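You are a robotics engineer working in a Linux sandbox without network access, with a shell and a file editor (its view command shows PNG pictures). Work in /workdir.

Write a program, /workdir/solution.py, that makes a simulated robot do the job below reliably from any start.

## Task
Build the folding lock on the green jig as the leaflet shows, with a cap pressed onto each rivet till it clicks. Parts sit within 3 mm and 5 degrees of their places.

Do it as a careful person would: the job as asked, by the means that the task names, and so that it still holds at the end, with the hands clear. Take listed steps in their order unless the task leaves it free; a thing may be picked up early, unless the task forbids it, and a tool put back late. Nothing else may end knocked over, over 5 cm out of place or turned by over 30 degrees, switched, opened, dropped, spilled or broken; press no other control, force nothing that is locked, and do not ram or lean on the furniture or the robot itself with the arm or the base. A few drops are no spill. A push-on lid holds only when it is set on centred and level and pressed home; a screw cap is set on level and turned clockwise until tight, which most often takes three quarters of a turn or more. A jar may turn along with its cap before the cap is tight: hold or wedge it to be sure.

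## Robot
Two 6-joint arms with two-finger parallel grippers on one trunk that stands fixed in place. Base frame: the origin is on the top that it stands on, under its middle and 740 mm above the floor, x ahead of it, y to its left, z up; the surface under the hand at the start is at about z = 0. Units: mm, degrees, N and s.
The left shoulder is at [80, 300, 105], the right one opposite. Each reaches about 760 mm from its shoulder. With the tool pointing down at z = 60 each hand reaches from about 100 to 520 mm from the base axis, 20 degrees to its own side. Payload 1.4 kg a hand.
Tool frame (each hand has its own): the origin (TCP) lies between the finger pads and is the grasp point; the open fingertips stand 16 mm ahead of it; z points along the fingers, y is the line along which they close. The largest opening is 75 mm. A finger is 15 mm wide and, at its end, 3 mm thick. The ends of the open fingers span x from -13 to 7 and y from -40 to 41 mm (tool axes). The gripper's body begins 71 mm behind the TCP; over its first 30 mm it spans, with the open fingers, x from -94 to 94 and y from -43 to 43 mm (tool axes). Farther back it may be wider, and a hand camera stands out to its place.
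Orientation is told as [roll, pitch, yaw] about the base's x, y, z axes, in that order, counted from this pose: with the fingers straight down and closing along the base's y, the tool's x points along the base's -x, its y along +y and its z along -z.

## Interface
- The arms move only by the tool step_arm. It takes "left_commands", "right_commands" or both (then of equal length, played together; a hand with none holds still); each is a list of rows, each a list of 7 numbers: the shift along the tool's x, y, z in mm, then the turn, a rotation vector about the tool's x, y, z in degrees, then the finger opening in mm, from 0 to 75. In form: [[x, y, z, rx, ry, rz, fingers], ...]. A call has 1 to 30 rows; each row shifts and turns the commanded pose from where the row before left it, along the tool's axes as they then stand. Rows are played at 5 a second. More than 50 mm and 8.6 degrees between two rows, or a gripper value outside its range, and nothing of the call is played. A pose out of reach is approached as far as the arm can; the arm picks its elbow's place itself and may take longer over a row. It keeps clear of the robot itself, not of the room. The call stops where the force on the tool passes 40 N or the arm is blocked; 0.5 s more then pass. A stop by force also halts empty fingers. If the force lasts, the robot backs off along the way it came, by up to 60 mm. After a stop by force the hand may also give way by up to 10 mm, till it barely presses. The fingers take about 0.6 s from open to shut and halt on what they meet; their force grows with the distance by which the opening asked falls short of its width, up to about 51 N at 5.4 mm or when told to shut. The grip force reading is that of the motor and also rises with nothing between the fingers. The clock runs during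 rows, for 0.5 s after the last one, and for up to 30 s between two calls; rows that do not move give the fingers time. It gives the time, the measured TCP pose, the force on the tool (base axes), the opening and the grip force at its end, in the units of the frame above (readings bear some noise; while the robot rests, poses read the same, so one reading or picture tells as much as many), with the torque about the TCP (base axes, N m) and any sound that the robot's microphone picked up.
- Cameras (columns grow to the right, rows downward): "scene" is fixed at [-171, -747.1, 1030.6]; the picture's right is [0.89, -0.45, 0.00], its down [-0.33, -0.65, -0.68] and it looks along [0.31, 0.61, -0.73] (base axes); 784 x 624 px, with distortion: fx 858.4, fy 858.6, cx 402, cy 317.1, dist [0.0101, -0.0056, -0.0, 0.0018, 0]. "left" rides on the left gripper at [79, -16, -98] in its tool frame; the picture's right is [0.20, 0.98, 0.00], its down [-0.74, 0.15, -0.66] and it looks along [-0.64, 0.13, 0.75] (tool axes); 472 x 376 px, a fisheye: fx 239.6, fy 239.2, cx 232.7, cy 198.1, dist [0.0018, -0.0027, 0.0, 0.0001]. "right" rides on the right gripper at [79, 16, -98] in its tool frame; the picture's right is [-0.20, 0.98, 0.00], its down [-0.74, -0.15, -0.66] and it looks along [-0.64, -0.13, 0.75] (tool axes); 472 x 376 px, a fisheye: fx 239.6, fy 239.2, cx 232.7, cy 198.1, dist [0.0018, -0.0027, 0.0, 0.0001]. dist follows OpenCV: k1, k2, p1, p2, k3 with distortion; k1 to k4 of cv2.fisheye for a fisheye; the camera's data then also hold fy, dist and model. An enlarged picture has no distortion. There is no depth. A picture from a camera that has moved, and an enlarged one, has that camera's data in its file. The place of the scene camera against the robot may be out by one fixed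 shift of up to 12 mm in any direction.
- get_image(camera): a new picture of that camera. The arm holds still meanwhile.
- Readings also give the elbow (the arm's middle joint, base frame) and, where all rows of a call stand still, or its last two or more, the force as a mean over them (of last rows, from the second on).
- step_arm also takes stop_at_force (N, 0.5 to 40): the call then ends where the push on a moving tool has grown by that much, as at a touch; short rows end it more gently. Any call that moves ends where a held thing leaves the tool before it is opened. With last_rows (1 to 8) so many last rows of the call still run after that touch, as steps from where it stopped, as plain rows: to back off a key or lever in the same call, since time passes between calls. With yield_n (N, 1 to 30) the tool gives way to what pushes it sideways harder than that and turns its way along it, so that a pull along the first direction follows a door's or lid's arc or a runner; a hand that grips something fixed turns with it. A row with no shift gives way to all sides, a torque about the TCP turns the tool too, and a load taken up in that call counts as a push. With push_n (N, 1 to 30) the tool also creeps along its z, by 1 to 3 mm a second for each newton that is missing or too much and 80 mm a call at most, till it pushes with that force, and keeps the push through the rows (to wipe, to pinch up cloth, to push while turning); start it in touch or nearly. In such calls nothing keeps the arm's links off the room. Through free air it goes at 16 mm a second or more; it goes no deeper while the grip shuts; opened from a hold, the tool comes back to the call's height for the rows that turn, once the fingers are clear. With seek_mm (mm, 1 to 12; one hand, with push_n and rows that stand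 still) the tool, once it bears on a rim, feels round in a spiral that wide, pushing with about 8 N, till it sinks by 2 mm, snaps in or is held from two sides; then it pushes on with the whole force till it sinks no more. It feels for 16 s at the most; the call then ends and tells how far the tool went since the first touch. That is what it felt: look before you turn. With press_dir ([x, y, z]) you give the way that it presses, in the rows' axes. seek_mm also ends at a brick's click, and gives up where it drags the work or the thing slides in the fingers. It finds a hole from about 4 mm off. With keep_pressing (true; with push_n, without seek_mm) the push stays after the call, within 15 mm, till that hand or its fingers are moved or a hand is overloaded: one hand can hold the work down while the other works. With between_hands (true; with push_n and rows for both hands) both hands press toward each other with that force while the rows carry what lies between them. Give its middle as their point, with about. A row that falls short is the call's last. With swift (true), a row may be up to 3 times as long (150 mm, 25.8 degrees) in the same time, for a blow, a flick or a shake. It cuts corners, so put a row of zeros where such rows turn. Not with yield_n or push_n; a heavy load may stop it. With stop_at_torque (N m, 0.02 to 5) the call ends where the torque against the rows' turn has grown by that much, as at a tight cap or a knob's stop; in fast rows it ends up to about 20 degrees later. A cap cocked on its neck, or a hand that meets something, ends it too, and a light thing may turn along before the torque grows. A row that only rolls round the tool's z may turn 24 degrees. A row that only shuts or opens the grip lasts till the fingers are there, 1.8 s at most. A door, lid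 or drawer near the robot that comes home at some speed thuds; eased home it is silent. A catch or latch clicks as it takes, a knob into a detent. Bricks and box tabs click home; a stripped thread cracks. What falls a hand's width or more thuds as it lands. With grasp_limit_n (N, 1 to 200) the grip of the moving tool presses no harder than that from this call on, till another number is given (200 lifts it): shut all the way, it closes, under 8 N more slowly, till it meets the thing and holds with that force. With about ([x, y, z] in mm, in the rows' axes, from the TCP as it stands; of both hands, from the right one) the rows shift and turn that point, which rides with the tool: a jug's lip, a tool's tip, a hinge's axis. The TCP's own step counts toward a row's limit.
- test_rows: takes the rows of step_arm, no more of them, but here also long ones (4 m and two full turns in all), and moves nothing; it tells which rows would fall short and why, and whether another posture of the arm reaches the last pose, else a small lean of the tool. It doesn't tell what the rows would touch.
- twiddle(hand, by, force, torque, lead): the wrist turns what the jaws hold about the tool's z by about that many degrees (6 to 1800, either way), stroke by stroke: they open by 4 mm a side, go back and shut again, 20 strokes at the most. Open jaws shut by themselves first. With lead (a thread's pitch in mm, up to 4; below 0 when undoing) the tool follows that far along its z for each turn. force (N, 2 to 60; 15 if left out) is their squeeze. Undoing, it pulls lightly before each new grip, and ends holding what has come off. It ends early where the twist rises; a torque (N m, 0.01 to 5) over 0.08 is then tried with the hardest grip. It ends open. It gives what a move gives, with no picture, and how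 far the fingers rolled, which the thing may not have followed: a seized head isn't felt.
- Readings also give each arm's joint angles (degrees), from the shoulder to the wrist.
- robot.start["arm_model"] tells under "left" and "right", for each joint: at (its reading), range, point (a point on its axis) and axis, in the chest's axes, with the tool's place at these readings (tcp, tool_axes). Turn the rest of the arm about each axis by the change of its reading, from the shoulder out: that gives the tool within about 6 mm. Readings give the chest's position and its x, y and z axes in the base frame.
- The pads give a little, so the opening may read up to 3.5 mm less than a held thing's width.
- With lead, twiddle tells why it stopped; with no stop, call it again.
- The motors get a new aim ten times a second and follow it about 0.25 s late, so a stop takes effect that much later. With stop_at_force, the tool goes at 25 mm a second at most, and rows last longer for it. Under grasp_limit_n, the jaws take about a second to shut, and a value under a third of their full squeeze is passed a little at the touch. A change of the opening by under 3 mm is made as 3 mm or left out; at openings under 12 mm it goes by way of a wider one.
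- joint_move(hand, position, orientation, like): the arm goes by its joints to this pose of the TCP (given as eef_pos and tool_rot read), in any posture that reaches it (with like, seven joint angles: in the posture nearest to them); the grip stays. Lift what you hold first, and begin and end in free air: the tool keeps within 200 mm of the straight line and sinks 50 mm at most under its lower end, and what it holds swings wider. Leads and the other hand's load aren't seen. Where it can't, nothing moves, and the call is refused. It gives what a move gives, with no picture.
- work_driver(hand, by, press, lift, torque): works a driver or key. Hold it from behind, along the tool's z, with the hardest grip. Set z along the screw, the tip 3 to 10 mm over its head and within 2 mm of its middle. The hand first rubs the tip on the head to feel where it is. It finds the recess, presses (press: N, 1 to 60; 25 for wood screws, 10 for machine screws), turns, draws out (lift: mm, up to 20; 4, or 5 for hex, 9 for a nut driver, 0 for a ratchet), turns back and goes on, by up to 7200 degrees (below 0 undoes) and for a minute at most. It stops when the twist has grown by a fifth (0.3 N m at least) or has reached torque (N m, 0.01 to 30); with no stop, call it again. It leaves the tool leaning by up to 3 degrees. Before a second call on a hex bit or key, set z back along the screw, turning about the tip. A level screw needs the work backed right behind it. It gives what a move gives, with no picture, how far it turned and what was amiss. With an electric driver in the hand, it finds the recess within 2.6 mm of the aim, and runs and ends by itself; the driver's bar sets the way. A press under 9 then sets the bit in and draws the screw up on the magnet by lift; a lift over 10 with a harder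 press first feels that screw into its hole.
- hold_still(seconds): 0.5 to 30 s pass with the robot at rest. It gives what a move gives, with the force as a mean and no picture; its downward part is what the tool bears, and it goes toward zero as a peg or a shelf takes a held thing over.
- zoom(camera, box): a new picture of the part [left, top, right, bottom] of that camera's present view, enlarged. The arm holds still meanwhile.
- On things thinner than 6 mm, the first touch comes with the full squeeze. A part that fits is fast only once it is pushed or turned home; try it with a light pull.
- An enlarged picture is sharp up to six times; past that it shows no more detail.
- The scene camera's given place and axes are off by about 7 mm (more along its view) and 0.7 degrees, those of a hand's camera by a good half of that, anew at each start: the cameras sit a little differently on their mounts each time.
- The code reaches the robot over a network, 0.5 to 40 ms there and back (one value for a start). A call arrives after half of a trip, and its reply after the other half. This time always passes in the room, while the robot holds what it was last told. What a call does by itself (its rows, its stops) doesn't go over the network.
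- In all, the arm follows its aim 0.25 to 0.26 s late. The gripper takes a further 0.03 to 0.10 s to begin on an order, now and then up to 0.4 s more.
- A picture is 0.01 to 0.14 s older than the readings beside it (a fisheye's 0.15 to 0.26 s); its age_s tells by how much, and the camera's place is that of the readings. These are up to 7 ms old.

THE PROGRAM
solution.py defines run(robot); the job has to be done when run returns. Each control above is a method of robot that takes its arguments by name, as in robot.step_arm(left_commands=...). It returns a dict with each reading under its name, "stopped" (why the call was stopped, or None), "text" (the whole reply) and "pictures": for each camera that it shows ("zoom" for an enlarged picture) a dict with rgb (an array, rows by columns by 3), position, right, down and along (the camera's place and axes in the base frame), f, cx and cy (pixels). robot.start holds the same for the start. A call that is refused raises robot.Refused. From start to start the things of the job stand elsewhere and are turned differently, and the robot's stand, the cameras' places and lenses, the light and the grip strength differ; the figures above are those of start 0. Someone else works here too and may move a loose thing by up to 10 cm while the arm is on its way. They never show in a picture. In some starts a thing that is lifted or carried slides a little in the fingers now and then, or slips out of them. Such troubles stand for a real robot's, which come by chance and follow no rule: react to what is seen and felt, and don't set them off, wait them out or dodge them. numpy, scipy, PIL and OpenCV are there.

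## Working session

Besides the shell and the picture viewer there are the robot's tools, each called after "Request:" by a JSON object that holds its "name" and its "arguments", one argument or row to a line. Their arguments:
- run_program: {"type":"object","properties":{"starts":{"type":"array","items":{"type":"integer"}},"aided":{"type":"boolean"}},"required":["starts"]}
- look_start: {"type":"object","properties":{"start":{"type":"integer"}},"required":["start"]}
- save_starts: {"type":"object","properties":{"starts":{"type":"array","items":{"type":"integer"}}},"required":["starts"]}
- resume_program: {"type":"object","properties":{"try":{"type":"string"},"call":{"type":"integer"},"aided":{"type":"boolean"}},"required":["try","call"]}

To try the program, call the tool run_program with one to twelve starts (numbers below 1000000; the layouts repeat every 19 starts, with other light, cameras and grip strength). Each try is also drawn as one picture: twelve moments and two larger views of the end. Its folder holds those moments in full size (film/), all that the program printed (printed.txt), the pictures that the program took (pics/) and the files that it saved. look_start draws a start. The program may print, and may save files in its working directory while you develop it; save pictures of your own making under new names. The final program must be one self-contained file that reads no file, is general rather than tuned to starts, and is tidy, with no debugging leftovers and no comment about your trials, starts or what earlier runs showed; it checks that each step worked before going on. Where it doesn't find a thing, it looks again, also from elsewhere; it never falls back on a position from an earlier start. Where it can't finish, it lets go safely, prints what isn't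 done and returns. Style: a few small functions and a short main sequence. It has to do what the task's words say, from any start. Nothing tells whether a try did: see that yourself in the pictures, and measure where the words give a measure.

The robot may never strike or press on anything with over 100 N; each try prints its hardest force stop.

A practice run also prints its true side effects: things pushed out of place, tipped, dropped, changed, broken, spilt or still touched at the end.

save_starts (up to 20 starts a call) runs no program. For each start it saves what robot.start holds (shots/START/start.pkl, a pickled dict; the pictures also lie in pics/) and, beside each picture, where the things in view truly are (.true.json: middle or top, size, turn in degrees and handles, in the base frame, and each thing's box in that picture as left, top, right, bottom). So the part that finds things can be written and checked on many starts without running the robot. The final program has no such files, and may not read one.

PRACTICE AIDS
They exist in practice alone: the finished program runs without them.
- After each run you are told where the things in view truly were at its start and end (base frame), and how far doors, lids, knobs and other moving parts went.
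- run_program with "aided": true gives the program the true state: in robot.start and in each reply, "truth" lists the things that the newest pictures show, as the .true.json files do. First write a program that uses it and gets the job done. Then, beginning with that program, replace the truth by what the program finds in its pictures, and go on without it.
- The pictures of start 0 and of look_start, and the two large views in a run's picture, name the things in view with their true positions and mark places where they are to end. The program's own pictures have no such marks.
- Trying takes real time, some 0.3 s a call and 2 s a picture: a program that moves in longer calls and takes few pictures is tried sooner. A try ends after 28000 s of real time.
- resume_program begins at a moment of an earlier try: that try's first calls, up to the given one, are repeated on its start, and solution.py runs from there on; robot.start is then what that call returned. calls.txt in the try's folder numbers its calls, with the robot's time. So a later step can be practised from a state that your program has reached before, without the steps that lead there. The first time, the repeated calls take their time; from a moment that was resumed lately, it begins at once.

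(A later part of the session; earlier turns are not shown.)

```bash
cd /workdir && ls && wc -l src/*.py && cat build.sh && cat src/p1_geom.py src/p2_shapes.py
```

```text
an1.py
an2.py
an3.py
an4.py
an4b.py
an5.py
build.sh
dev
mont.py
pics
runs
shots
showlog.py
solution.py
src
start0
tmp
  119 src/p1_geom.py
  209 src/p2_shapes.py
  197 src/p3_vision.py
  160 src/p4_arm.py
  111 src/p5_survey.py
  192 src/p6_bench.py
  231 src/p7_scan.py
   89 src/p8_plan.py
  312 src/p9_work.py
 1620 total
#!/bin/bash
# build.sh [run call] : development build
cd /workdir
R=None; [ -n "$1" ] && R="('$1',$2)"
(cat src/p*.py dev/log.py; echo "RESUME=$R;MISHAPS=${MISHAPS:-3}"; cat dev/dbg.py; [ -n "$EXTRA" ] && echo "$EXTRA") > solution.py; python3 -c "import solution"
"""Builds the folding lock on its jig. Poses are 4 x 4 matrices; units are mm, degrees and N."""
from contextlib import suppress
from copy import copy
from dataclasses import dataclass
from functools import lru_cache

import cv2
import numpy as np
from scipy.optimize import least_squares
from scipy.spatial import ConvexHull, cKDTree
from scipy.spatial.transform import Rotation

# ---------------------------------------------------------------- poses and kinematics

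X, Y, Z = 0, 1, 2
inv = np.linalg.inv
norm = np.linalg.norm


def shift(x=0.0, y=0.0, z=0.0):
    xyz = np.stack(np.broadcast_arrays(x, y, z), -1)
    pose = np.tile(np.eye(4), xyz.shape[:-1] + (1, 1))
    pose[..., :3, 3] = xyz
    return pose


def turn(axis, degrees):
    angle = np.radians(degrees)
    i, j = (axis + 1) % 3, (axis + 2) % 3
    pose = np.tile(np.eye(4), np.shape(angle) + (1, 1))
    pose[..., i, i] = pose[..., j, j] = np.cos(angle)
    pose[..., j, i], pose[..., i, j] = np.sin(angle), -np.sin(angle)
    return pose


def motion(step):
    """The pose for a step of three shifts and a rotation vector."""
    pose = shift(*step[:3])
    pose[:3, :3] = Rotation.from_rotvec(step[3:6], degrees=True).as_matrix()
    return pose


def step_between(a, b):
    """The step, along a's own axes, that leads from pose a to pose b."""
    d = inv(a) @ b
    return np.concatenate([d[..., :3, 3], Rotation.from_matrix(d[..., :3, :3]).as_rotvec(degrees=True)], -1)


def carry(pose, points):
    return np.asarray(points, float) @ np.swapaxes(pose[..., :3, :3], -1, -2) + (
        pose[..., None, :3, 3] if pose.ndim > 2 else pose[:3, 3])


def heading(vector):
    return np.degrees(np.arctan2(vector[..., 1], vector[..., 0]))


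def angle_between(a, b):
    return np.degrees(np.arccos(np.clip(np.sum(a * b, -1), -1, 1)))


DOWN = turn(Y, 180)
SHOULDER = {"left": np.array([60.0, 300, 105]), "right": np.array([60.0, -300, 105])}
JOINTS = [((0, 0, 0), Z, 0), ((20, 0, 0), Y, 0), ((0, 0, 264), Y, -90),
          ((245, 0, 60), Y, -90), ((0, 0, -74), X, 0), ((0, 0, 0), Z, 0)]
WRIST_TO_TCP = np.array([44, 0, 166.3])
LIMITS = np.array([[-103, 103], [-88, 118], [2, 175], [-88, 88], [-88, 88], [-118, 118]])
STIFFNESS = np.array([80, 80, 80, 20, 10, 10.0])  # N m per radian
MASSES = [(1.5, 1, (0, 0, 132)), (1.0, 2, (122, 0, 30)), (0.47, 3, (0, 0, -37)),
          (0.4, 4, (0, 0, 0)), (0.7, 5, (0, 0, -65))]  # kg, joint, place


def chain(hand, q):
    """The frames of the six joints and of the tool."""
    frames = [shift(*SHOULDER[hand])]
    for (offset, axis, zero), angle in zip(JOINTS, np.moveaxis(q, -1, 0)):
        frames.append(frames[-1] @ shift(*offset) @ turn(axis, angle + zero))
    return frames[1:] + [frames[-1] @ DOWN @ shift(*WRIST_TO_TCP)]


def tool_of(hand, q):
    return chain(hand, q)[-1]


def joints_of(hand, tool):
    """Inverse kinematics with the elbow up; NaN where the pose is out of reach."""
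    wrist = tool[..., :3, 3] - tool[..., :3, :3] @ WRIST_TO_TCP - SHOULDER[hand]
    swing = heading(wrist)
    m = turn(Z, -swing) @ tool @ DOWN
    pitch = np.arctan2(m[..., 0, 2], m[..., 2, 2])
    x = np.hypot(wrist[..., 0], wrist[..., 1]) - 20 + 74 * np.sin(pitch)
    z = wrist[..., 2] + 74 * np.cos(pitch)
    upper, fore, span = 264, np.hypot(245, 60), np.hypot(x, z)
    with np.errstate(invalid="ignore"):
        lift = np.arctan2(x, z) - np.arccos((upper ** 2 + span ** 2 - fore ** 2) / (2 * upper * span))
        elbow = np.arccos((span ** 2 - upper ** 2 - fore ** 2) / (2 * upper * fore)) + np.arctan2(60, 245)
    return np.degrees(np.stack([np.radians(swing), lift, elbow, pitch + np.pi - lift - elbow,
                                -np.arcsin(np.clip(m[..., 1, 2], -1, 1)), np.arctan2(m[..., 1, 0], m[..., 1, 1])], -1))


def joint_room(hand, q):
    """Degrees left to the nearest joint limit, to the stretched elbow, or till the forearm meets the trunk."""
    elbow, wrist, hand_root = (frame[..., :2, 3] for frame in chain(hand, q)[2:5])
    apart = norm([*np.linspace(elbow, wrist, 4), hand_root], axis=-1).min(0)
    room = np.minimum(q - LIMITS[:, 0], LIMITS[:, 1] - q).min(-1)
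    return np.nan_to_num(np.min([room, (q[..., 2] - 25) / 2, (apart - 105) / 4], 0), nan=-90)


def torques(frames, point, force, last=5):
    """The joint torques in N m from a force at a point that rides on the joint `last`."""
    return np.stack([(j <= last) * np.sum(frames[j][..., :3, axis] * np.cross(point - frames[j][..., :3, 3], force), -1)
                     for j, (_, axis, _) in enumerate(JOINTS)], -1) / 1000


def weight_torques(hand, q):
    frames = chain(hand, q)
    return sum(torques(frames, (frames[j] @ [*place, 1])[..., :3], [0, 0, -9.81 * kg], j) for kg, j, place in MASSES)


# ---------------------------------------------------------------- shapes of the things

def circle(radius, x=0.0, y=0.0, start=0, sweep=360, count=24):
    a = np.radians(start + np.linspace(0, sweep, count + 1))
    return np.c_[x + radius * np.cos(a), y + radius * np.sin(a)]


def outline(x0, x1, half, r0, r1):
    """A closed rectangle about the x axis, with corner radii r0 at x0 and r1 at x1."""
    corners = [(r1, x1 - r1, half - r1), (r0, x0 + r0, half - r0), (r0, x0 + r0, r0 - half), (r1, x1 - r1, r1 - half)]
    line = np.vstack([circle(r, x, y, 90 * i, 90, 6) for i, (r, x, y) in enumerate(corners)])
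    return np.vstack([line, line[:1]])


def at_height(line, z):
    return np.c_[line, np.full(len(line), z)]


def prism(line, z0, z1):
    return np.vstack([at_height(line, z0), at_height(line, z1)])


def rim(radius, z, x=0.0):
    return at_height(circle(radius, x), z)


def faces(corners, margin):
    """The planes of the convex hull of some corners, moved outward by a margin."""
    return np.unique(ConvexHull(corners).equations.round(5), axis=0) - [0, 0, 0, margin]


class Shape:
    """What a camera sees of a thing: sharp edges, the flanks of upright barrels and the solids that hide them."""

    def __init__(self, edges, solids=(), barrels=(), spacing=1.0, margin=-0.15, shiny=False):
        points, tangents = [], []
        for line in edges:
            run = np.r_[0, np.cumsum(norm(np.diff(line, axis=0), axis=1))]
            marks = np.arange(spacing / 2, run[-1], spacing)
            before, here, after = (np.stack([np.interp(marks + d, run, c) for c in line.T], -1) for d in (-0.4, 0, 0.4))
            points.append(here)
            tangents.append((after - before) / norm(after - before, axis=1, keepdims=True))
        self.points, self.tangents = np.vstack(points), np.vstack(tangents)
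        self.flanks = np.array([(r, z) for r, z0, z1 in barrels for z in np.arange(z0 + 0.5, z1, spacing)]).reshape(-1, 2)
        self.sides = np.array([1, -1, 0.6, 0.35, 0.12, -0.12, -0.35, -0.6][:8 if shiny else 2])
        self.solids, self.hulls = solids, [faces(corners, margin) for corners in solids]
        self.corners = np.vstack([*solids, self.points])
        self.spacing, self.radius = spacing, norm(self.corners, axis=1).max()

    def edges(self, eye):
        """For an eye in the shape's frame: edge points, their tangents, and which are sharp and no mere streaks of shine."""
        radius, z = np.tile(self.flanks, (len(self.sides), 1)).T
        side = np.repeat(self.sides, len(self.flanks))
        a = np.radians(heading(eye)) + side * np.arccos(np.minimum(1, radius / norm(eye[:2])))
        return (np.vstack([self.points, np.c_[radius * np.cos(a), radius * np.sin(a), z]]),
                np.vstack([self.tangents, np.tile([0, 0, 1.0], (len(z), 1))]),
                np.r_[np.ones(len(self.points), bool), abs(side) == 1])

    def hides(self, points, eye):
        """Which points lie behind the shape, all in its own frame."""
        hidden = np.zeros(len(points), bool)
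        for planes in self.hulls:
            depth = points @ planes[:, :3].T + planes[:, 3]
            fall = depth - (planes[:, :3] @ eye + planes[:, 3]) + 1e-9
            t = depth / fall
            hidden |= np.where(fall > 0, t, 0).max(1, initial=0) < np.where(fall < 0, t, 1).min(1, initial=1)
        return hidden


def lathe(profile):
    return np.vstack([rim(radius, z) for radius, z in profile])


def rivet_shape():
    rims = [(8, 0.45), (8, 3.6), (5, 3.6), (5, 20.2), (5, 21.2), (5, 23.15), (3.4, 24.85)]
    return Shape([rim(*r) for r in rims], [lathe([(7.6, 0), *rims[:2]]), lathe(rims[2:])], [(8, 0.4, 3.6), (5, 3.6, 20)], 0.8, shiny=True)


def cap_shape():
    rims = [(9, 0), (9, 10.65), (7.66, 12.6)]
    return Shape([rim(*r) for r in (rims[0], rims[2], (5.9, 0))], [lathe(rims)], [(9, 0, 10.65)], 0.8)


def link_shape():
    """Along x, with the square end at +x."""
    side = outline(-75.1, 75.15, 11.9, 11.8, 5.9)
    holes = [rim(6.1, 7, x) for x in (-PITCH / 2, PITCH / 2)]
    return Shape([at_height(side, 0.4), at_height(side, 6.6), *holes], [np.vstack([prism(side, 0.4, 6.6), prism(0.95 * side, 0, 7)])], spacing=1.5)


def head_shape():
    """Along x, with the tongue at +x."""
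    body, tongue = outline(-39.2, 36, 19.6, 3, 3), outline(36, 72, 12, 0.01, 11.99)
    edges = [at_height(body, 1.9), at_height(body, 26.4), at_height(tongue, 17.5), rim(6.03, 17.5, 60), rim(8.95, 30.6, -19.3)]
    return Shape(edges, [np.vstack([prism(body, 1.9, 26.4), prism(0.9 * body, 0, 28)]), prism(tongue, 10.5, 17.5)], spacing=1.5)


def post_shape():
    rims = [(11, 0), (11, 10.5), (5, 10.5), (5, 21.5), (3.4, 23.15)]
    return Shape([rim(*r) for r in rims], [lathe(rims[:2]), lathe(rims[2:])], [(11, 0, 10.5), (5, 10.5, 21.5)])


def slab(length, width, z0, z1, spacing, margin=-0.15):
    side = outline(-length / 2, length / 2, width / 2, 1, 1)
    return Shape([at_height(side, z0), at_height(side, z1)], [prism(side, z0, z1)], spacing=spacing, margin=margin)


def finger_shape(side, margin):
    front, tip, heel, back = (8.5, 1.3, -46), (5.4, -0.2, 15), (-5.2, -0.2, 15), (-62.2, 2.5, -51)
    nail, knee, top = (6.1, 2.6, 15), (6.2, 7.3, -12.6), (6.6, 19.7, -43)
    waist = [knee, (-23.7, 7.3, -12.6), (6.8, 0.5, -12.6), (-29, 0.9, -12.6)]
    solids = [[tip, heel, nail, (-5.2, 2.6, 15), *waist],
              [*waist, front, back, top, (-47, 19.7, -43), (10, 25, -63), (10, 2, -63), (-72, 25, -63), (-72, 3, -63)]]
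    edges = [[front, tip], [tip, heel], [heel, (-45.2, 1.7, -31.2)], [nail, knee], [knee, top]]
    return Shape(*([np.array(c) * [1, side, 1] for c in group] for group in (edges, solids)), margin=margin)


PITCH = np.hypot(40, 120)
BOARD = 14.0  # the height of the jig's top
PINS = np.array([(-72 + 40 * i, 60 * (-1) ** i, BOARD) for i in range(7)])  # six rings and the post
RING = Shape([rim(13, 2.7), rim(13, 0), rim(9.05, 2.7), rim(8.35, 1.9)],
             [lathe([(13, 0), (13, 1.9)])])
JIG = ([(RING, shift(*pin)) for pin in PINS[:6]] + [(post_shape(), shift(*PINS[6])), (slab(379, 169, 0.7, 13.3, 5), shift())]
       + [(slab(19.4, 4, 0, 3.8, 1.5), shift(-162, 60 + y, BOARD)) for y in (-23, 23)])
FINGERS = {margin: [finger_shape(side, margin) for side in (-1, 1)] for margin in (-0.05, 0.8, 9)}
PALM = slab(108, 140, -140, -60, 50)


def fingers(opening, margin=0.8):
    return [(shape, shift(y=side * opening / 2)) for shape, side in zip(FINGERS[margin], (-1, 1))]


def moved(pose, pieces):
    return [(shape, pose @ place) for shape, place in pieces]


class Kind:
    """A sort of part. It is gripped across its y axis; each of `grips` is an x, a z, a range of pitches and a risk."""

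    def __init__(self, name, shape, opening, widths, grips, tilts=(0,)):
        self.name, self.shape, self.pieces = name, shape, [(shape, np.eye(4))]
        self.opening, self.widths = opening, widths
        self.round = len(shape.flanks) > 0
        self.least_match = 0.22 if self.round else 0.42
        self.middle = (shape.corners.min(0) + shape.corners.max(0)) / 2 * [0, 0, 1]
        self.rests = [self.grounded(turn(Y, tilt) @ shift(*-self.middle), 0) for tilt in tilts]
        pad = DOWN @ shift(z=-12)
        ways = [(shift(x, 0, z) @ turn(Z, flip) @ turn(Y, pitch) @ pad, risk) for x, z, first, last, risk in grips
                for flip in ([0] if self.round else [0, 180]) for pitch in range(first, last + 1, 6)]
        self.grasps, self.risks = map(np.array, zip(*ways))
        self.spins = turn(Z, np.arange(0, 360, 15 if self.round else 360))

    def grounded(self, poses, level):
        """The poses moved up or down until the part touches that level."""
        return shift(z=level - carry(poses, self.shape.corners)[..., 2].min(-1)) @ poses

    def lying(self, rest, yaws):
        """A way to lie, turned about the vertical; one yaw does for a round part on its end."""
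        return turn(Z, np.array(yaws[:1] if self.round and abs(rest[2, 2]) > 0.99 else yaws)) @ rest


RIVET = Kind("rivet", rivet_shape(), 22, (6.5, 17), [(0, 14, -102, 48, 0), (0, 2, 72, 252, 4)], (0, 99))
CAP = Kind("cap", cap_shape(), 28, (15, 19), [(0, 7, -180, 174, 0)], (0, 90, 180))
LINK = Kind("link", link_shape(), 35, (21, 25), [(0, 5, -36, 36, 0), (-45, 5, -24, 24, 5), (45, 5, -24, 24, 5)])
HEAD = Kind("lock head", head_shape(), 54, (37, 41), [(0, 16, -48, 48, 0)])


@dataclass(eq=False)
class Part:
    kind: Kind
    pose: np.ndarray

    @property
    def piece(self):
        return self.kind.shape, self.pose

    @property
    def corners(self):
        return carry(self.pose, self.kind.shape.corners)

    @property
    def middle(self):
        return carry(self.pose, self.kind.middle)


@dataclass(eq=False)
class Slot(Part):
    """A part in its place on the jig."""
    name: str
    entry: float  # how far above that place it first meets its ring or its rivet
    pins: tuple

    def meets(self, other):
        return bool(set(self.pins) & set(other.pins))


def link_slot(a):
    """From pin a to the next one, with the square end toward the lock head; every second link lies on top."""
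    height = 3.5 + 7 * (a % 2)
    pose = shift(*(PINS[a] + PINS[a + 1]) / 2 + [0, 0, height]) @ turn(Z, heading(PINS[a] - PINS[a + 1]))
    return Slot(LINK, pose, f"link {a + 1}", 25 - height, (a, a + 1))


CAP_SLOTS = [Slot(CAP, shift(*PINS[a] + [0, 0, 17.5]), f"cap {a + 1}", 7.5, (a,)) for a in range(6)]
SLOTS = ([Slot(RIVET, shift(*PINS[a]), f"rivet {a + 1}", 2.7, (a,)) for a in range(6)]
         + [link_slot(a) for a in (0, 2, 4, 1, 3, 5)]
         + [Slot(HEAD, shift(*PINS[0] - [60, 0, 0]), "lock head", 14.5, (0,))] + CAP_SLOTS)
```

```bash
cd /workdir && cat src/p3_vision.py src/p4_arm.py
```

```text
# ---------------------------------------------------------------- pictures and edge fitting

class View:
    """A picture, the pose of its camera, and the solids in front of it as (shape, pose)."""

    def __init__(self, picture, pose, solids=()):
        self.rgb, self.pose, self.solids = picture["rgb"], pose, list(solids)
        self.focal = np.array([picture["f"], picture.get("fy", picture["f"])])
        self.centre = np.array([picture["cx"], picture["cy"]])
        self.fisheye = picture["dist"] if picture.get("model") == "fisheye" else None

    @property
    def eye(self):
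        return self.pose[:3, 3]

    def project(self, points):
        c = (points - self.eye) @ self.pose[:3, :3]
        if self.fisheye is None:
            return c[..., :2] / np.maximum(c[..., 2:], 1e-3) * self.focal + self.centre
        r = norm(c[..., :2], axis=-1, keepdims=True) + 1e-9
        angle = np.arctan2(r, c[..., 2:])
        return c[..., :2] / r * angle * np.polyval([*self.fisheye[::-1], 1], angle ** 2) * self.focal + self.centre

    def sees(self, points, solids=(), border=5):
        pixels = self.project(points)
        seen = ((pixels > border) & (pixels < np.array(self.rgb.shape[1::-1]) - 1 - border)).all(-1)
        if self.fisheye is not None:
            seen &= norm(pixels - self.centre, axis=-1) < 235
        for shape, pose in [*self.solids, *solids]:
            back = inv(pose)
            seen[seen] = ~shape.hides(carry(back, points[seen]), carry(back, self.eye))
        return seen

    @lru_cache(9)
    def slope(self, blur):
        """The colour gradients along the columns and rows, and the level of their noise."""
        smooth = cv2.GaussianBlur(self.rgb.astype(np.float32), (0, 0), blur)
        du, dv = (cv2.Scharr(smooth, -1, *order, scale=1 / 32) for order in ((1, 0), (0, 1)))
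        return du, dv, max(2.5 * float(np.sqrt(np.median((du ** 2 + dv ** 2)[::3, ::3].sum(-1)))), 1 / blur)

    @lru_cache(12)
    def field(self, blur, spread):
        """Clear edges as complex numbers up to size 1, at twice the angle of their normals."""
        du, dv, noise = self.slope(blur)
        field = ((du + 1j * dv) ** 2).sum(-1) / ((du ** 2 + dv ** 2).sum(-1) + noise ** 2)
        parts = cv2.GaussianBlur(np.dstack([field.real, field.imag]), (0, 0), spread)
        return parts[..., 0] + 1j * parts[..., 1]


def closest(views, point, count):
    """The views that show a point from nearest by."""
    showing = [view for view in views if view.sees(point[None]).all()]
    return sorted(showing, key=lambda view: norm(view.eye[:2] - point[:2]))[:count]


def sample(image, pixels):
    pixels = pixels.astype(np.float32)
    return cv2.remap(image, pixels[..., 0], pixels[..., 1], cv2.INTER_LINEAR, borderMode=cv2.BORDER_REPLICATE)


class Edges:
    """The visible edges of rigidly joined pieces, given as (shape, pose in the whole), in one view."""

    def __init__(self, view, pieces, pose, around=()):
        self.view = view
        rows = []
        for shape, place in pieces:
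            points, tangents, sharp = shape.edges(carry(inv(pose @ place), view.eye))
            rows.append((carry(place, points), tangents @ place[:3, :3].T, sharp, np.full(len(points), shape.spacing)))
        columns = [np.concatenate(column) for column in zip(*rows)]
        seen = view.sees(carry(pose, columns[0]), moved(pose, pieces) + list(around))
        self.points, self.tangents, self.sharp, lengths = (column[seen] for column in columns)
        self.count, placed = seen.sum(), carry(pose, self.points)
        scales, pixels = view.focal[0] / norm(placed - view.eye, axis=1), view.project(placed)
        self.scale = np.median(scales) if self.count else 1
        self.blur = float(np.clip(round(0.15 * self.scale * 2) / 2, 0.8, 1.5))
        crowd = cKDTree(pixels).query_ball_point(pixels, 1.3 * np.minimum(lengths, 1) * scales, return_length=True)
        self.lengths = lengths * np.minimum(1, 3 / crowd)  # edges that coincide in the picture count once

    def linear(self, pose):
        """Pixels, normals, and how the pixels follow a step of the pose."""
        def pixels_at(offset):
            return self.view.project(carry(pose, self.points + offset))
        pixels = pixels_at(0)
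        along = pixels_at(0.01 * self.tangents) - pixels
        normals = along[:, ::-1] * [1, -1] / (norm(along, axis=1, keepdims=True) + 1e-12)
        by_shift = np.stack([pixels_at(0.01 * axis) - pixels for axis in np.eye(3)], -1) / 0.01
        return pixels, normals, np.dstack([by_shift, np.radians(np.cross(self.points[:, None], by_shift))])

    def support(self, pose, steps, spread):
        """How well the picture bears out the edges after each of some steps of the pose."""
        every = 1 + self.count * len(steps) // 400000
        pixels, normals, jacobian, lengths = (a[::every] for a in (*self.linear(pose), self.lengths))
        field = self.view.field(self.blur, 1.5 ** round(np.log(max(0.5, spread * self.scale)) / np.log(1.5)))
        u, v = np.rint(pixels.T[:, None] + steps @ jacobian.transpose(1, 2, 0)).astype(int)
        values = field[np.clip(v, 0, field.shape[0] - 1), np.clip(u, 0, field.shape[1] - 1)]
        return (values @ (lengths * (normals[:, 0] - 1j * normals[:, 1]) ** 2)).real / np.sqrt(lengths.sum() / every)

    def measure(self, pose, reach):
        """Per edge point: the offset in pixels to the nearest clear edge, its clarity and the Jacobian."""
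        pixels, normals, jacobian = self.linear(pose)
        reach = max(1.5, reach * self.scale)
        offsets = np.linspace(-1.5 * reach, 1.5 * reach, 2 * int(min(3 * reach, 30)) + 1)
        du, dv, noise = self.view.slope(self.blur)
        du, dv = (sample(d, pixels[:, None] + offsets[:, None] * normals[:, None]) for d in (du, dv))
        nu, nv = normals[:, 0, None, None], normals[:, 1, None, None]
        across, along = ((du * nu + dv * nv) ** 2).sum(-1), ((du * nv - dv * nu) ** 2).sum(-1)
        clarity = np.maximum(0, across - 3 * along) / (across + noise ** 2)
        peak = np.zeros(across.shape, bool)
        peak[:, 1:-1] = (across[:, 1:-1] > across[:, :-2]) & (across[:, 1:-1] >= across[:, 2:])
        merit = peak * clarity * across ** 0.15 * np.exp(-0.5 * (offsets / reach) ** 2)
        rows, best = np.arange(self.count), np.clip(merit.argmax(1), 1, len(offsets) - 2)
        a, b, c = (np.sqrt(across[rows, best + k]) for k in (-1, 0, 1))
        found = offsets[best] + np.clip(0.5 * (c - a) / (2 * b - a - c + 1e-9), -1, 1) * (offsets[1] - offsets[0])
        clarity = np.where(self.sharp, (peak * clarity)[rows, best], clarity.mean(1))
        return found * self.sharp, clarity, np.einsum("ni,nik->nk", normals * self.sharp[:, None], jacobian)


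@dataclass
class Fit:
    pose: np.ndarray
    match: float = 0.0  # the share of the visible edges that was found, as a harmonic mean over their directions
    length: float = 0.0  # mm of visible edges

    @property
    def evidence(self):
        return (self.match - 0.15) * self.length


def base_axes(pose):
    """Turns a step along a pose's own axes into one along the axes of the views' frame."""
    return np.kron(np.eye(2), pose[:3, :3])


def edges_in(views, pieces, pose, around):
    return [edges for edges in (Edges(view, pieces, pose, around) for view in views) if edges.count > 3]


def search(views, pieces, poses, reaches, pitch, around=()):
    """Within three shifts and three turns of each of some poses, that which the views bear out most; the best first."""
    size = np.ptp(np.vstack([carry(place, shape.corners) for shape, place in pieces]), axis=0).max()
    pitches = np.repeat([pitch, np.degrees(2 * pitch / size)], 3)
    counts = np.rint(np.array(reaches) / pitches).astype(int)
    marks = np.indices(2 * counts + 1).reshape(6, -1).T - counts
    grid, best = marks[norm(marks[:, :3] / (counts[:3] + 0.5), axis=1) <= 1] * pitches, []
    for pose in poses:
        steps, seen = grid @ base_axes(pose), edges_in(views, pieces, pose, around)
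        support = sum((edges.support(pose, steps, 0.7 * pitch) for edges in seen), -1e-6 * norm(steps, axis=1))
        best.append((support.max(), pose @ motion(steps[support.argmax()])))
    return [pose for _, pose in sorted(best, key=lambda b: -b[0])]


def refine(views, pieces, pose, spread, prior=None, around=(), reach=1.0):
    """Fits the pose of some pieces to the edges in the views; it is thought to lie within `spread` of the prior."""
    prior, seen = pose if prior is None else prior, edges_in(views, pieces, pose, around)
    if not seen:
        return Fit(pose)
    holding = base_axes(prior).T @ np.diag(1 / np.square(spread)) @ base_axes(prior)
    scale = np.concatenate([np.full(edges.count, edges.scale) for edges in seen])
    for width in [*np.geomspace(reach, 0.2, 5), 0.2]:
        found, clarity, jacobian = (np.concatenate(a) for a in zip(*(edges.measure(pose, width) for edges in seen)))
        tolerance, sigma = np.maximum(0.8, 0.7 * width * scale), np.maximum(0.5, 0.12 * scale)
        step, away = np.zeros(6), step_between(prior, pose)
        for _ in range(4):
            agreement = clarity / (1 + ((found - jacobian @ step) / tolerance) ** 2) ** 2
            weighted = jacobian.T * agreement / np.maximum(sigma, 0.5 * tolerance) ** 2 / 4
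            step = np.linalg.solve(weighted @ jacobian + holding, weighted @ found - holding @ away)
        pose = pose @ motion(step)
    lengths = np.concatenate([edges.lengths for edges in seen])
    ways = np.concatenate([abs(edges.tangents).argmax(1) for edges in seen])
    close = clarity * np.exp(-0.5 * ((found - jacobian @ step) / np.maximum(0.8, 0.2 * scale)) ** 2)
    shares = np.bincount(ways, close * lengths)[ways] / np.bincount(ways, lengths)[ways]
    return Fit(pose, 1 / np.average(1 / (shares + 0.05), weights=lengths) - 0.05, lengths.sum())


def find(views, pieces, poses, reaches, pitch, spread, around=(), tries=1):
    """A search followed by a coarse and a fine fit."""
    fits = []
    for prior in search(views, pieces, poses, reaches, pitch, around)[:tries]:
        pose = refine(views, pieces, prior, spread, prior, around, 1.3 * pitch).pose
        fits.append(refine(views, pieces, pose, spread, prior, around, 0.5 * pitch))
    return max(fits, key=lambda fit: fit.evidence)


def track(views, pieces, pose, reach, spread, around=()):
    """The fit at a pose that is thought to hold, unless a search within `reach` finds a clearly better one."""
    fit = refine(views, pieces, refine(views, pieces, pose, spread, None, around).pose, spread, pose, around, 0.5)
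    if fit.match > 0.6:
        return fit
    moving = np.flatnonzero(reach)
    starts = np.zeros((3 ** len(moving), 6))
    starts[:, moving] = np.indices([3] * len(moving)).reshape(len(moving), -1).T - 1
    poses = [pose @ motion(2 / 3 * step * reach @ base_axes(pose)) for step in starts]
    other = find(views, pieces, poses, np.divide(reach, 3), 1.0, spread, around, 6)
    return other if other.match > fit.match + 0.1 else fit


# ---------------------------------------------------------------- the arms

class Trouble(Exception):
    """A step has not worked."""


class Lost(Trouble):
    """A part is not where it was thought to be."""


# What an arm's readings miss, by rows: the joints' zeros, their sag per N m, the seat of its base and that of its camera.
USUAL_ERRORS = np.array([[0] * 6, [0, 0.05, 0.08, 0.5, 0.5, 0], [0, 0, -3.5, 0, -0.9, 0], [0] * 6])
ERROR_SPREAD = np.array([[0.6, 1, 1.2, 3, 1.5, 4], [0, 0.05, 0.12, 0.3, 0.3, 0], [1.5, 1.5, 2, 0.3, 0.4, 0], [0.3, 0.2, 0.6, 0.4, 0.25, 0.25]])
PLAY = np.array([0.12, 0, 0, 0, 0, 0])


class Arm:
    def __init__(self, robot, hand):
        self.robot, self.hand = robot, hand
        self.errors, self.tint = USUAL_ERRORS, np.zeros(2)
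        self.lens = robot.start["pictures"][hand]
        self.q, self.lag, self.clicked = None, np.zeros(6), False
        self.take(robot.start)
        self.aim, self.trail, self.grip, self.parked = self.q, np.zeros(6), 75.0, True
        self.load = None  # the part in the fingers, in the tool's frame
        camera = shift(*self.lens["position"])
        camera[:3, :3] = Rotation.from_matrix(np.array([self.lens[k] for k in ("right", "down", "along")]).T).as_matrix()
        self.mount = inv(tool_of(hand, self.q)) @ camera

    def take(self, reply):
        """Notes the readings of a reply."""
        pose = shift(*reply[self.hand + "_eef_pos"])
        pose[:3, :3] = Rotation.from_euler("xyz", reply[self.hand + "_tool_rot"], degrees=True).as_matrix()
        q = joints_of(self.hand, pose @ DOWN)
        if self.q is not None:
            self.lag = np.clip(self.lag - (q - self.q), -PLAY, PLAY)
        self.q, self.opening, self.reply = q, reply[self.hand + "_opening"], reply
        self.clicked |= any(sound in str(reply.get("heard")) for sound in ("snap", "click"))

    def bend(self, q):
        return self.errors[0] + self.errors[1] * weight_torques(self.hand, q)

    @property
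    def seat(self):
        return shift(*SHOULDER[self.hand]) @ motion(self.errors[2]) @ shift(*-SHOULDER[self.hand])

    @property
    def camera(self):
        return motion(self.errors[3]) @ self.mount

    def tool_at(self, q):
        """Where the tool truly is at these readings of the motors."""
        return self.seat @ tool_of(self.hand, q + self.bend(q))

    @property
    def tool(self):
        return self.tool_at(self.q + self.lag)

    def motors_for(self, tool):
        q = joints_of(self.hand, inv(self.seat) @ tool)
        return q - self.bend(q - self.errors[0])

    def strain(self, force):
        """How far the aims of the soft joints have to lead for the fingers to exert a force."""
        frames = chain(self.hand, self.q)
        return np.degrees(torques(frames, carry(frames[-1], [0, 0, 12]), force) / STIFFNESS)

    def rows(self, start, aims):
        poses = tool_of(self.hand, np.array([start, *aims]))
        return [[*map(float, step), float(self.grip)] for step in step_between(poses[:-1], poses[1:])]

    def play(self, aims):
        """Sends one row for each aim of the joints."""
        for first in range(0, len(aims), 30):
            some = aims[first:first + 30]
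            self.take(self.robot.step_arm(**{self.hand + "_commands": self.rows(self.aim, some)}))
            self.aim = some[-1]
            if self.reply["stopped"] or "out of reach" in self.reply["text"]:
                reason = self.reply["stopped"] or "the arm fell short"
                self.take(self.robot.hold_still(seconds=1))
                self.aim, self.trail = self.q, np.zeros(6)
                raise Trouble(reason)

    def ramp(self, start, end, stride):
        """Aims from start to end, at most `stride` mm apart."""
        if np.isnan(end).any():
            raise Trouble("a place is out of reach")
        poses = tool_of(self.hand, np.linspace(start, end, 9))
        step = step_between(poses[:-1], poses[1:])
        count = 8 * max(norm(step[:, :3], axis=1).max() / stride, norm(step[:, 3:], axis=1).max() / min(7, stride / 2))
        return list(np.linspace(start, end, int(count) + 2)[1:])

    def follow(self, way, stride=35.0, rest=1):
        aims = [self.aim]
        for q in way:
            aims += self.ramp(aims[-1], q, stride)
        self.play(aims[1:] + aims[-1:] * rest)

    def arrive(self, way):
        """Follows a way through free air and notes how far the joints stay behind their aims."""
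        self.follow(way, rest=2)
        self.trail = self.aim - self.q - self.lag

    def glide(self, tool, stride=8.0):
        """Goes straight to a pose nearby; it may touch something on the way."""
        self.follow([self.motors_for(tool) + self.trail], stride)

    def approach(self, tool, tolerance):
        """Goes to a pose nearby in free air, and corrects its aim until it is well over or under it."""
        for _ in range(4):
            self.glide(tool)
            self.trail = self.trail + 0.7 * (self.motors_for(tool) - self.q - self.lag)
            miss = self.tool[:3, 3] - tool[:3, 3]
            if norm(miss * [1, 1, 0.4]) < tolerance:
                break

    def descend(self, tool):
        """Goes down to a pose until it is there or rests on something."""
        for _ in range(3):
            self.glide(tool, 6)
            short = self.tool[2, 3] - tool[2, 3]
            if short < 0.8:
                break
            self.trail = self.trail + self.motors_for(tool) - self.motors_for(shift(z=min(short, 3)) @ tool)

    def set_grip(self, opening):
        self.grip = opening
        self.play([self.aim] * 3)

    def view(self, picture):
        view = View(picture, np.eye(4))
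        view.arm, view.q, view.opening = self, self.q + self.lag, self.opening
        return self.locate(view)

    def locate(self, view):
        """Places a view of this arm by what is now known of its errors."""
        view.tool = self.tool_at(view.q)
        view.pose = view.tool @ self.camera
        view.solids = moved(view.tool, [*fingers(view.opening), (PALM, shift(-40))])
        return view

    def look(self):
        return self.view(self.robot.get_image(camera=self.hand)["pictures"][self.hand])

    def zoom(self, points, border=6.0):
        """An enlarged picture of some points, with a border in mm around them."""
        whole = View(self.lens, self.tool @ self.camera)
        pixels = whole.project(points)
        low, high = pixels.min(0), pixels.max(0)
        half = np.clip((high - low).max() / 2 + border * whole.focal[0] / norm(points - whole.eye, axis=1).min(), 38, 150)
        middle = np.clip((low + high) / 2, half, np.array(whole.rgb.shape[1::-1]) - 1 - half)
        box = [int(v) for v in np.r_[middle - half, middle + half]]
        return self.view(self.robot.zoom(camera=self.hand, box=box)["pictures"]["zoom"])


def pointing(x, y, z, yaw=0.0, pitch=0.0, roll=0.0):
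    """A tool pose; a positive pitch raises the camera."""
    return shift(x, y, z) @ turn(Z, yaw) @ turn(Y, pitch) @ turn(X, roll) @ DOWN
```

```bash
cd /workdir && cat src/p5_survey.py src/p6_bench.py
```

```text
# ---------------------------------------------------------------- finding the jig and gauging the arms on it

CELL = 2.0
PLAN = np.stack(np.meshgrid(np.arange(20, 660, CELL), np.arange(-620, 620, CELL), indexing="ij"), -1)


def cell_of(points):
    """The row and column of the plan under some points."""
    cells = np.rint((np.asarray(points)[..., :2] - PLAN[0, 0]) / CELL).astype(int)
    return tuple(np.moveaxis(np.clip(cells, 0, np.array(PLAN.shape[:2]) - 1), -1, 0))


def blurred(image, mm):
    return cv2.GaussianBlur(image.astype(np.float32), (0, 0), mm / CELL)


def from_above(view, z):
    """A view laid out on the level z: red and blue against green, brightness (all as logarithms), and where it is valid."""
    points = np.dstack([PLAN, np.full(PLAN.shape[:2], z)])
    coarse = points[1::4, 1::4]
    seen = view.sees(coarse.reshape(-1, 3)).reshape(coarse.shape[:2]).astype(np.uint8)
    seen = cv2.erode(np.kron(seen, np.ones((4, 4), np.uint8)), np.ones((5, 5))) > 0
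    logs = np.log(sample(cv2.GaussianBlur(view.rgb.astype(np.float32), (0, 0), 0.7), view.project(points)) + 4)
    return np.dstack([logs[..., ::2] - logs[..., 1:2] - view.arm.tint, logs[..., 1]]), seen


def gauge_mount(arm, views):
    """Finds how the camera sits on the hand from the outline of the open fingers."""
    views, pieces = [View({**arm.lens, "rgb": view.rgb}, arm.mount) for view in views], fingers(75, -0.05)
    pose = find(views, pieces, [np.eye(4)], [12, 12, 12, 0, 0, 0], 1.5, [5, 5, 5, 0.7, 0.7, 0.7]).pose
    arm.mount = inv(pose) @ arm.mount


def gauge_tint(arm, views):
    """Takes the commonest colour of the top as this camera's grey."""
    colours = np.vstack([picture[seen & (PLAN[..., 0] < 400), :2] for picture, seen in (from_above(view, 0) for view in views)])
    usual = np.median(colours, 0)
    for radius in (0.2, 0.15, 0.1, 0.1):
        usual = np.median(colours[norm(colours - usual, axis=1) < radius], 0)
    arm.tint = arm.tint + usual


def rings_in(view):
    """The directions from the camera to pale rings on green."""
    level = BOARD + 2.2
    picture, seen = from_above(view, level)
    r = norm(np.indices((21, 21)) - 10, axis=0) * CELL
    band, hole, around = (np.clip(np.minimum(r - a, b - r) / CELL + 0.5, 0, 1) for a, b in ((9, 13), (-9, 6), (16, 20)))
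    band, hole, around = (cv2.filter2D(picture, -1, zone / zone.sum()) for zone in (band, hole, around))
    red = [1, 0, 1]
    contrast = (2 * band - hole - around) @ red / 2
    found = (contrast > 0.3) & (contrast == cv2.dilate(contrast, np.ones((15, 15)))) & ((band - hole) @ red > 0.25)
    found &= (around[..., :2] < band[..., :2] - [0.1, 0]).all(-1) & (cv2.erode(seen.astype(np.uint8), np.ones((13, 13))) > 0)
    rays = []
    for i, j in np.argwhere(found[1:-1, 1:-1] & (norm(PLAN - view.eye[:2], axis=-1) < 330)[1:-1, 1:-1]) + 1:
        peak = [(c - a) / (2 * (2 * b - a - c)) for a, b, c in (contrast[i - 1:i + 2, j], contrast[i, j - 1:j + 2])]
        rays.append(carry(inv(view.pose), [*(PLAN[i, j] + CELL * np.array(peak)), level]))
    return [ray / norm(ray) for ray in rays]


def on_level(view, ray, z):
    way = view.pose[:3, :3] @ ray
    return view.eye + way * (z - view.eye[2]) / way[2]


def place_jig(sightings):
    """The pose of the jig, or that turned end for end, that puts its rings nearest to the sightings."""
    votes = np.zeros(PLAN.shape[:2])
    np.add.at(votes, cell_of([on_level(view, ray, BOARD) for view, ray in sightings]), 1)
    votes, middles = np.sqrt(blurred(votes, 12)), PLAN[20:-60:2, 100:-100:2].reshape(-1, 2)
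    best = 0, None
    for yaw in range(0, 180, 3):
        score = votes[cell_of(middles[:, None] + carry(turn(Z, yaw), PINS[:6])[:, :2])].sum(1)
        best = max(best, (score.max(), shift(*middles[score.argmax()]) @ turn(Z, yaw)), key=lambda b: b[0])
    return best[1]


def gauge_arms(sightings, jig, reach):
    """Fits the arms' errors and the jig's pose to the sightings within `reach` of a ring; gives that pose and the misses."""
    rings, groups = PINS[:6] + [0, 0, 2.2], {}
    for view, ray in sightings:
        distances = norm(carry(jig, rings) - on_level(view.arm.locate(view), ray, BOARD), axis=1)
        if distances.min() < reach:
            groups.setdefault(view.arm, []).append((view.q, ray, rings[distances.argmin()]))
    groups = {arm: [np.array(column) for column in zip(*rows)] for arm, rows in groups.items()}

    def adopt(p):
        pose, misses = jig @ shift(p[0], p[1]) @ turn(Z, p[2]), []
        for (arm, (q, rays, points)), errors in zip(groups.items(), p[3:].reshape(-1, 4, 6)):
            arm.errors = USUAL_ERRORS + ERROR_SPREAD * errors
            seen = carry(inv(arm.tool_at(q) @ arm.camera) @ pose, points[:, None])[:, 0]
            misses.append(np.degrees(seen / norm(seen, axis=1, keepdims=True) - rays))
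        return pose, np.vstack(misses)

    def residuals(p):
        off = adopt(p)[1] / (reach / 60)
        return np.r_[(off / (1 + (off ** 2).sum(1, keepdims=True) / 4) ** 0.3).ravel(), p[3:]]

    known = [(arm.errors - USUAL_ERRORS) / np.maximum(ERROR_SPREAD, 1e-9) for arm in groups]
    pose, misses = adopt(least_squares(residuals, np.r_[0, 0, 0, np.ravel(known)], method="lm", max_nfev=1500).x)
    return pose, norm(misses, axis=1)


def right_way_round(jig, views):
    """The rings look the same with the jig turned end for end; its board does not."""
    middle = shift(*PINS[:6].mean(0) * [1, 1, 0])
    ways = [jig, jig @ middle @ turn(Z, 180) @ inv(middle)]
    spread = [2, 2, 2, 0.5, 0.5, 0.5]
    return max(ways, key=lambda way: sum(refine([view.arm.locate(view)], JIG[6:], way, spread, reach=2).evidence for view in views))


# ---------------------------------------------------------------- the bench and moving over it

CLEAR = 52.0  # a height above all parts
FROM_SHOULDER = np.min([norm(PLAN - p[:2], axis=-1) for p in SHOULDER.values()], 0)
TRUNK = np.maximum(400.0 * (np.minimum(FROM_SHOULDER, norm(PLAN, axis=-1)) < 55), 165 * (FROM_SHOULDER < 80))
NEAR_TRUNK = 400.0 * ((FROM_SHOULDER < 100) | (PLAN[..., 0] < 50))
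WORK_AREA = (PLAN[..., 0] > 110) & (FROM_SHOULDER < 580)
EASY_JOINTS = np.array([0, 5, 98, 75, 0, 0])
PARKED = {"left": pointing(270, 400, 145, 20, -4), "right": pointing(290, -340, 145, -10, -4)}


def hand_points(opening):
    """Points on the fingers, from shut to this opening, and on the body of the hand and its camera."""
    points = [(x, y, z) for x in np.linspace(-94, 94, 9) for y in (-45, -15, 15, 45) for z in (-71, -120, -190)]
    points += [(110, y, -98) for y in (-16, 16)]
    for z in (16, 13, 9, 4, -2, -10, -20, -33, -47, -62):
        outer = opening / 2 + np.interp(-z, [-16, 11.6, 42, 62], [2.6, 7.3, 19.7, 25])
        for x in np.linspace(-5.2 - 1.15 * (16 - z), 6.5, 3 + (16 - z) // 8):
            points += [(x, y, z) for y in (-outer, 3 - opening / 2, opening / 2 - 3, outer)]
    return np.array(points)


def covered(points):
    """The cells of the plan under the hull of some points."""
    hull = cv2.convexHull(np.rint((points[:, 1::-1] - PLAN[0, 0, ::-1]) / CELL * 16).astype(np.int32))
    return cv2.fillConvexPoly(np.zeros(PLAN.shape[:2], np.uint8), hull, 1, shift=4) > 0


def stacked(heights, pieces):
    for shape, pose in pieces:
        for corners in shape.solids:
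            heights = np.maximum(heights, covered(carry(pose, corners)) * carry(pose, corners)[:, 2].max())
    return heights + np.zeros(PLAN.shape[:2], np.float32)


def widened(heights, mm):
    size = 2 * round(mm / CELL) + 1
    return cv2.dilate(heights.astype(np.float32), cv2.getStructuringElement(cv2.MORPH_ELLIPSE, (size, size)))


def overlap(heights, poses, points):
    """How deep points that ride on each pose dip into a height map; negative where they are above it."""
    placed = carry(poses.astype(np.float32), points)
    return (heights[cell_of(placed)] - placed[..., 2]).max(-1)


class Bench:
    """The arms, and what is known of the top in front of them."""

    def __init__(self, robot):
        self.robot, self.arms = robot, [Arm(robot, "right"), Arm(robot, "left")]
        self.random, self.failures = np.random.default_rng(0), 0
        self.jig, self.boards = None, []
        self.built, self.loose = [], []  # parts on the jig, in its frame, and parts elsewhere
        self.tall = TRUNK

    @property
    def area(self):
        return WORK_AREA & (self.tall == 0)

    @property
    def assembly(self):
        return JIG + [part.piece for part in self.built]

    @property
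    def slabs(self):
        return self.boards + moved(self.jig, JIG[7:8])

    @property
    def holder(self):
        return next((arm for arm in self.arms if arm.load), None)

    @property
    def open_slots(self):
        return [slot for slot in SLOTS if slot not in self.built]

    def pieces(self, without=None):
        jig = moved(self.jig, self.assembly) if self.jig is not None else []
        return self.boards + jig + [part.piece for part in self.loose if part is not without]

    def levels(self):
        """The height of whatever a loose part would lie on."""
        return np.maximum(stacked(0, self.boards), BOARD * (stacked(0, self.slabs[-1:]) > 0))

    def heights(self, without=None):
        return stacked(self.tall, self.pieces(without))


def park(bench, arm):
    if not arm.parked:
        arm.follow(clear_way(bench, arm, PARKED[arm.hand]))
        arm.parked = True


def travel(bench, arm, tool):
    """Takes an arm through free air, with the other one out of the way and as high as it needs to be."""
    park(bench, next(other for other in bench.arms if other is not arm))
    arm.parked = False
    arm.arrive(clear_way(bench, arm, tool))


def clear_way(bench, arm, tool):
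    heights, points = widened(bench.heights(), 10), hand_points(max(arm.grip, arm.opening))
    if arm.load:
        points = np.vstack([points, arm.load.corners[::5]])
    ends = np.array([arm.aim, arm.motors_for(tool)])

    def way(share):
        return np.vstack([ends + share * (EASY_JOINTS - ends) * [0, 1, 1, 1, 1, 0], ends[1:]])

    def risk(share):
        tools = arm.tool_at(np.linspace(*way(share)[:2], 40))
        return np.maximum(0, overlap(heights, tools, points) + 25).mean() + 2 * share

    return way(min((0, 0.15, 0.3, 0.5, 0.75, 1), key=risk))


def vantages(bench, arm, count=4000):
    """Joint angles, drawn at random, at which the hand is well clear of everything."""
    low, high = [120, -260, 85, -180, -32, -22], [480, 260, 150, 180, 32, 22]
    x, y, *rest = bench.random.uniform(low, high, (4 * count, 6)).T
    tools = pointing(x, y * 1.5 + SHOULDER[arm.hand][1] / 2, *rest)
    q = arm.motors_for(tools)
    keep = (joint_room(arm.hand, q) > 8) & (norm(tools[:, :2, 3] - SHOULDER[arm.hand][:2], axis=1) > 190) & (abs(q[:, 0]) < 85)
    q, tools = q[keep][:count], tools[keep][:count]
    return q[overlap(np.maximum(widened(bench.heights(), 30), CLEAR), tools, hand_points(75)[::3]) < -25]


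def sight(arm, q, points):
    """For each set of joint angles: the distance along the top from the camera to each point, infinite if it is hidden."""
    lens, tools = View(arm.lens, arm.camera, [*fingers(75, 9), (PALM, shift(-40))]), arm.tool_at(q)
    back, eyes = inv(tools), (tools @ lens.pose)[:, :2, 3]
    return np.array([np.where(lens.sees(carry(back, point[None])[:, 0], border=30), norm(eyes - point[:2], axis=1), np.inf)
                     for point in points]).T


def ring_vantages(bench, arm, count=10):
    """Widely differing joint angles from which most rings are in view."""
    q = vantages(bench, arm)
    rings = (sight(arm, q, carry(bench.jig, PINS[:6])) < 270).sum(1)
    q = q[rings >= min(4, np.sort(rings)[-10 * count])]
    chosen = [np.median(q, 0)]
    for _ in range(count):
        chosen.append(q[norm((q[:, None] - chosen) / [20, 20, 30, 30, 25, 60], axis=-1).min(1).argmax()])
    return sorted(chosen[1:], key=lambda q: q[5])


def look_from(bench, arm, tool):
    arm.grip = 75.0
    travel(bench, arm, tool)
    return arm.look()


def overview(bench):
    """Pictures of the whole top, never twice from quite the same places."""
    places = [(330, 300, 0), (380, 310, 50), (290, 320, 90), (300, 300, -85), (290, 140, 35), (260, 130, -40), (230, 60, -110)]
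    views = []
    for arm, side in zip(bench.arms, (-1, 1)):
        for x, y, yaw in places + bench.random.uniform(-1, 1, (len(places), 3)) * [8, 15, 6]:
            views.append(look_from(bench, arm, pointing(x, side * y, 140, side * yaw, -4)))
    return views


def gauge(bench):
    """Finds the jig and learns each arm's errors from views of its rings; gives those views."""
    views = overview(bench)
    for arm in bench.arms:
        own = [view for view in views if view.arm is arm]
        gauge_mount(arm, own)
        gauge_tint(arm, own)
    sightings = [(view, ray) for view in views for ray in rings_in(view.arm.locate(view))]
    if len(sightings) < 8:
        raise Trouble("the jig was not found")
    jig = place_jig(sightings)
    for reach in (35, 15):
        jig, _ = gauge_arms(sightings, jig, reach)
    bench.jig = right_way_round(jig, views)
    far_end = carry(bench.jig, JIG[7][0].corners)[:, 0].max()
    unknown = np.maximum(2 * (PLAN[..., 0] - far_end), norm(PLAN - bench.jig[:2, 3], axis=-1) - 300)
    bench.tall = np.maximum(TRUNK, unknown)
    for arm in bench.arms[::-1]:
        for q in ring_vantages(bench, arm):
            views.append(look_from(bench, arm, arm.tool_at(q)))
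            sightings += [(views[-1], ray) for ray in rings_in(views[-1])]
    for reach in (35, 15, 7):
        jig, misses = gauge_arms(sightings, jig, reach)
    if np.median(misses) > 0.4:
        raise Trouble("the views of the jig do not agree")
    bench.jig = right_way_round(jig, views)
    return views
```

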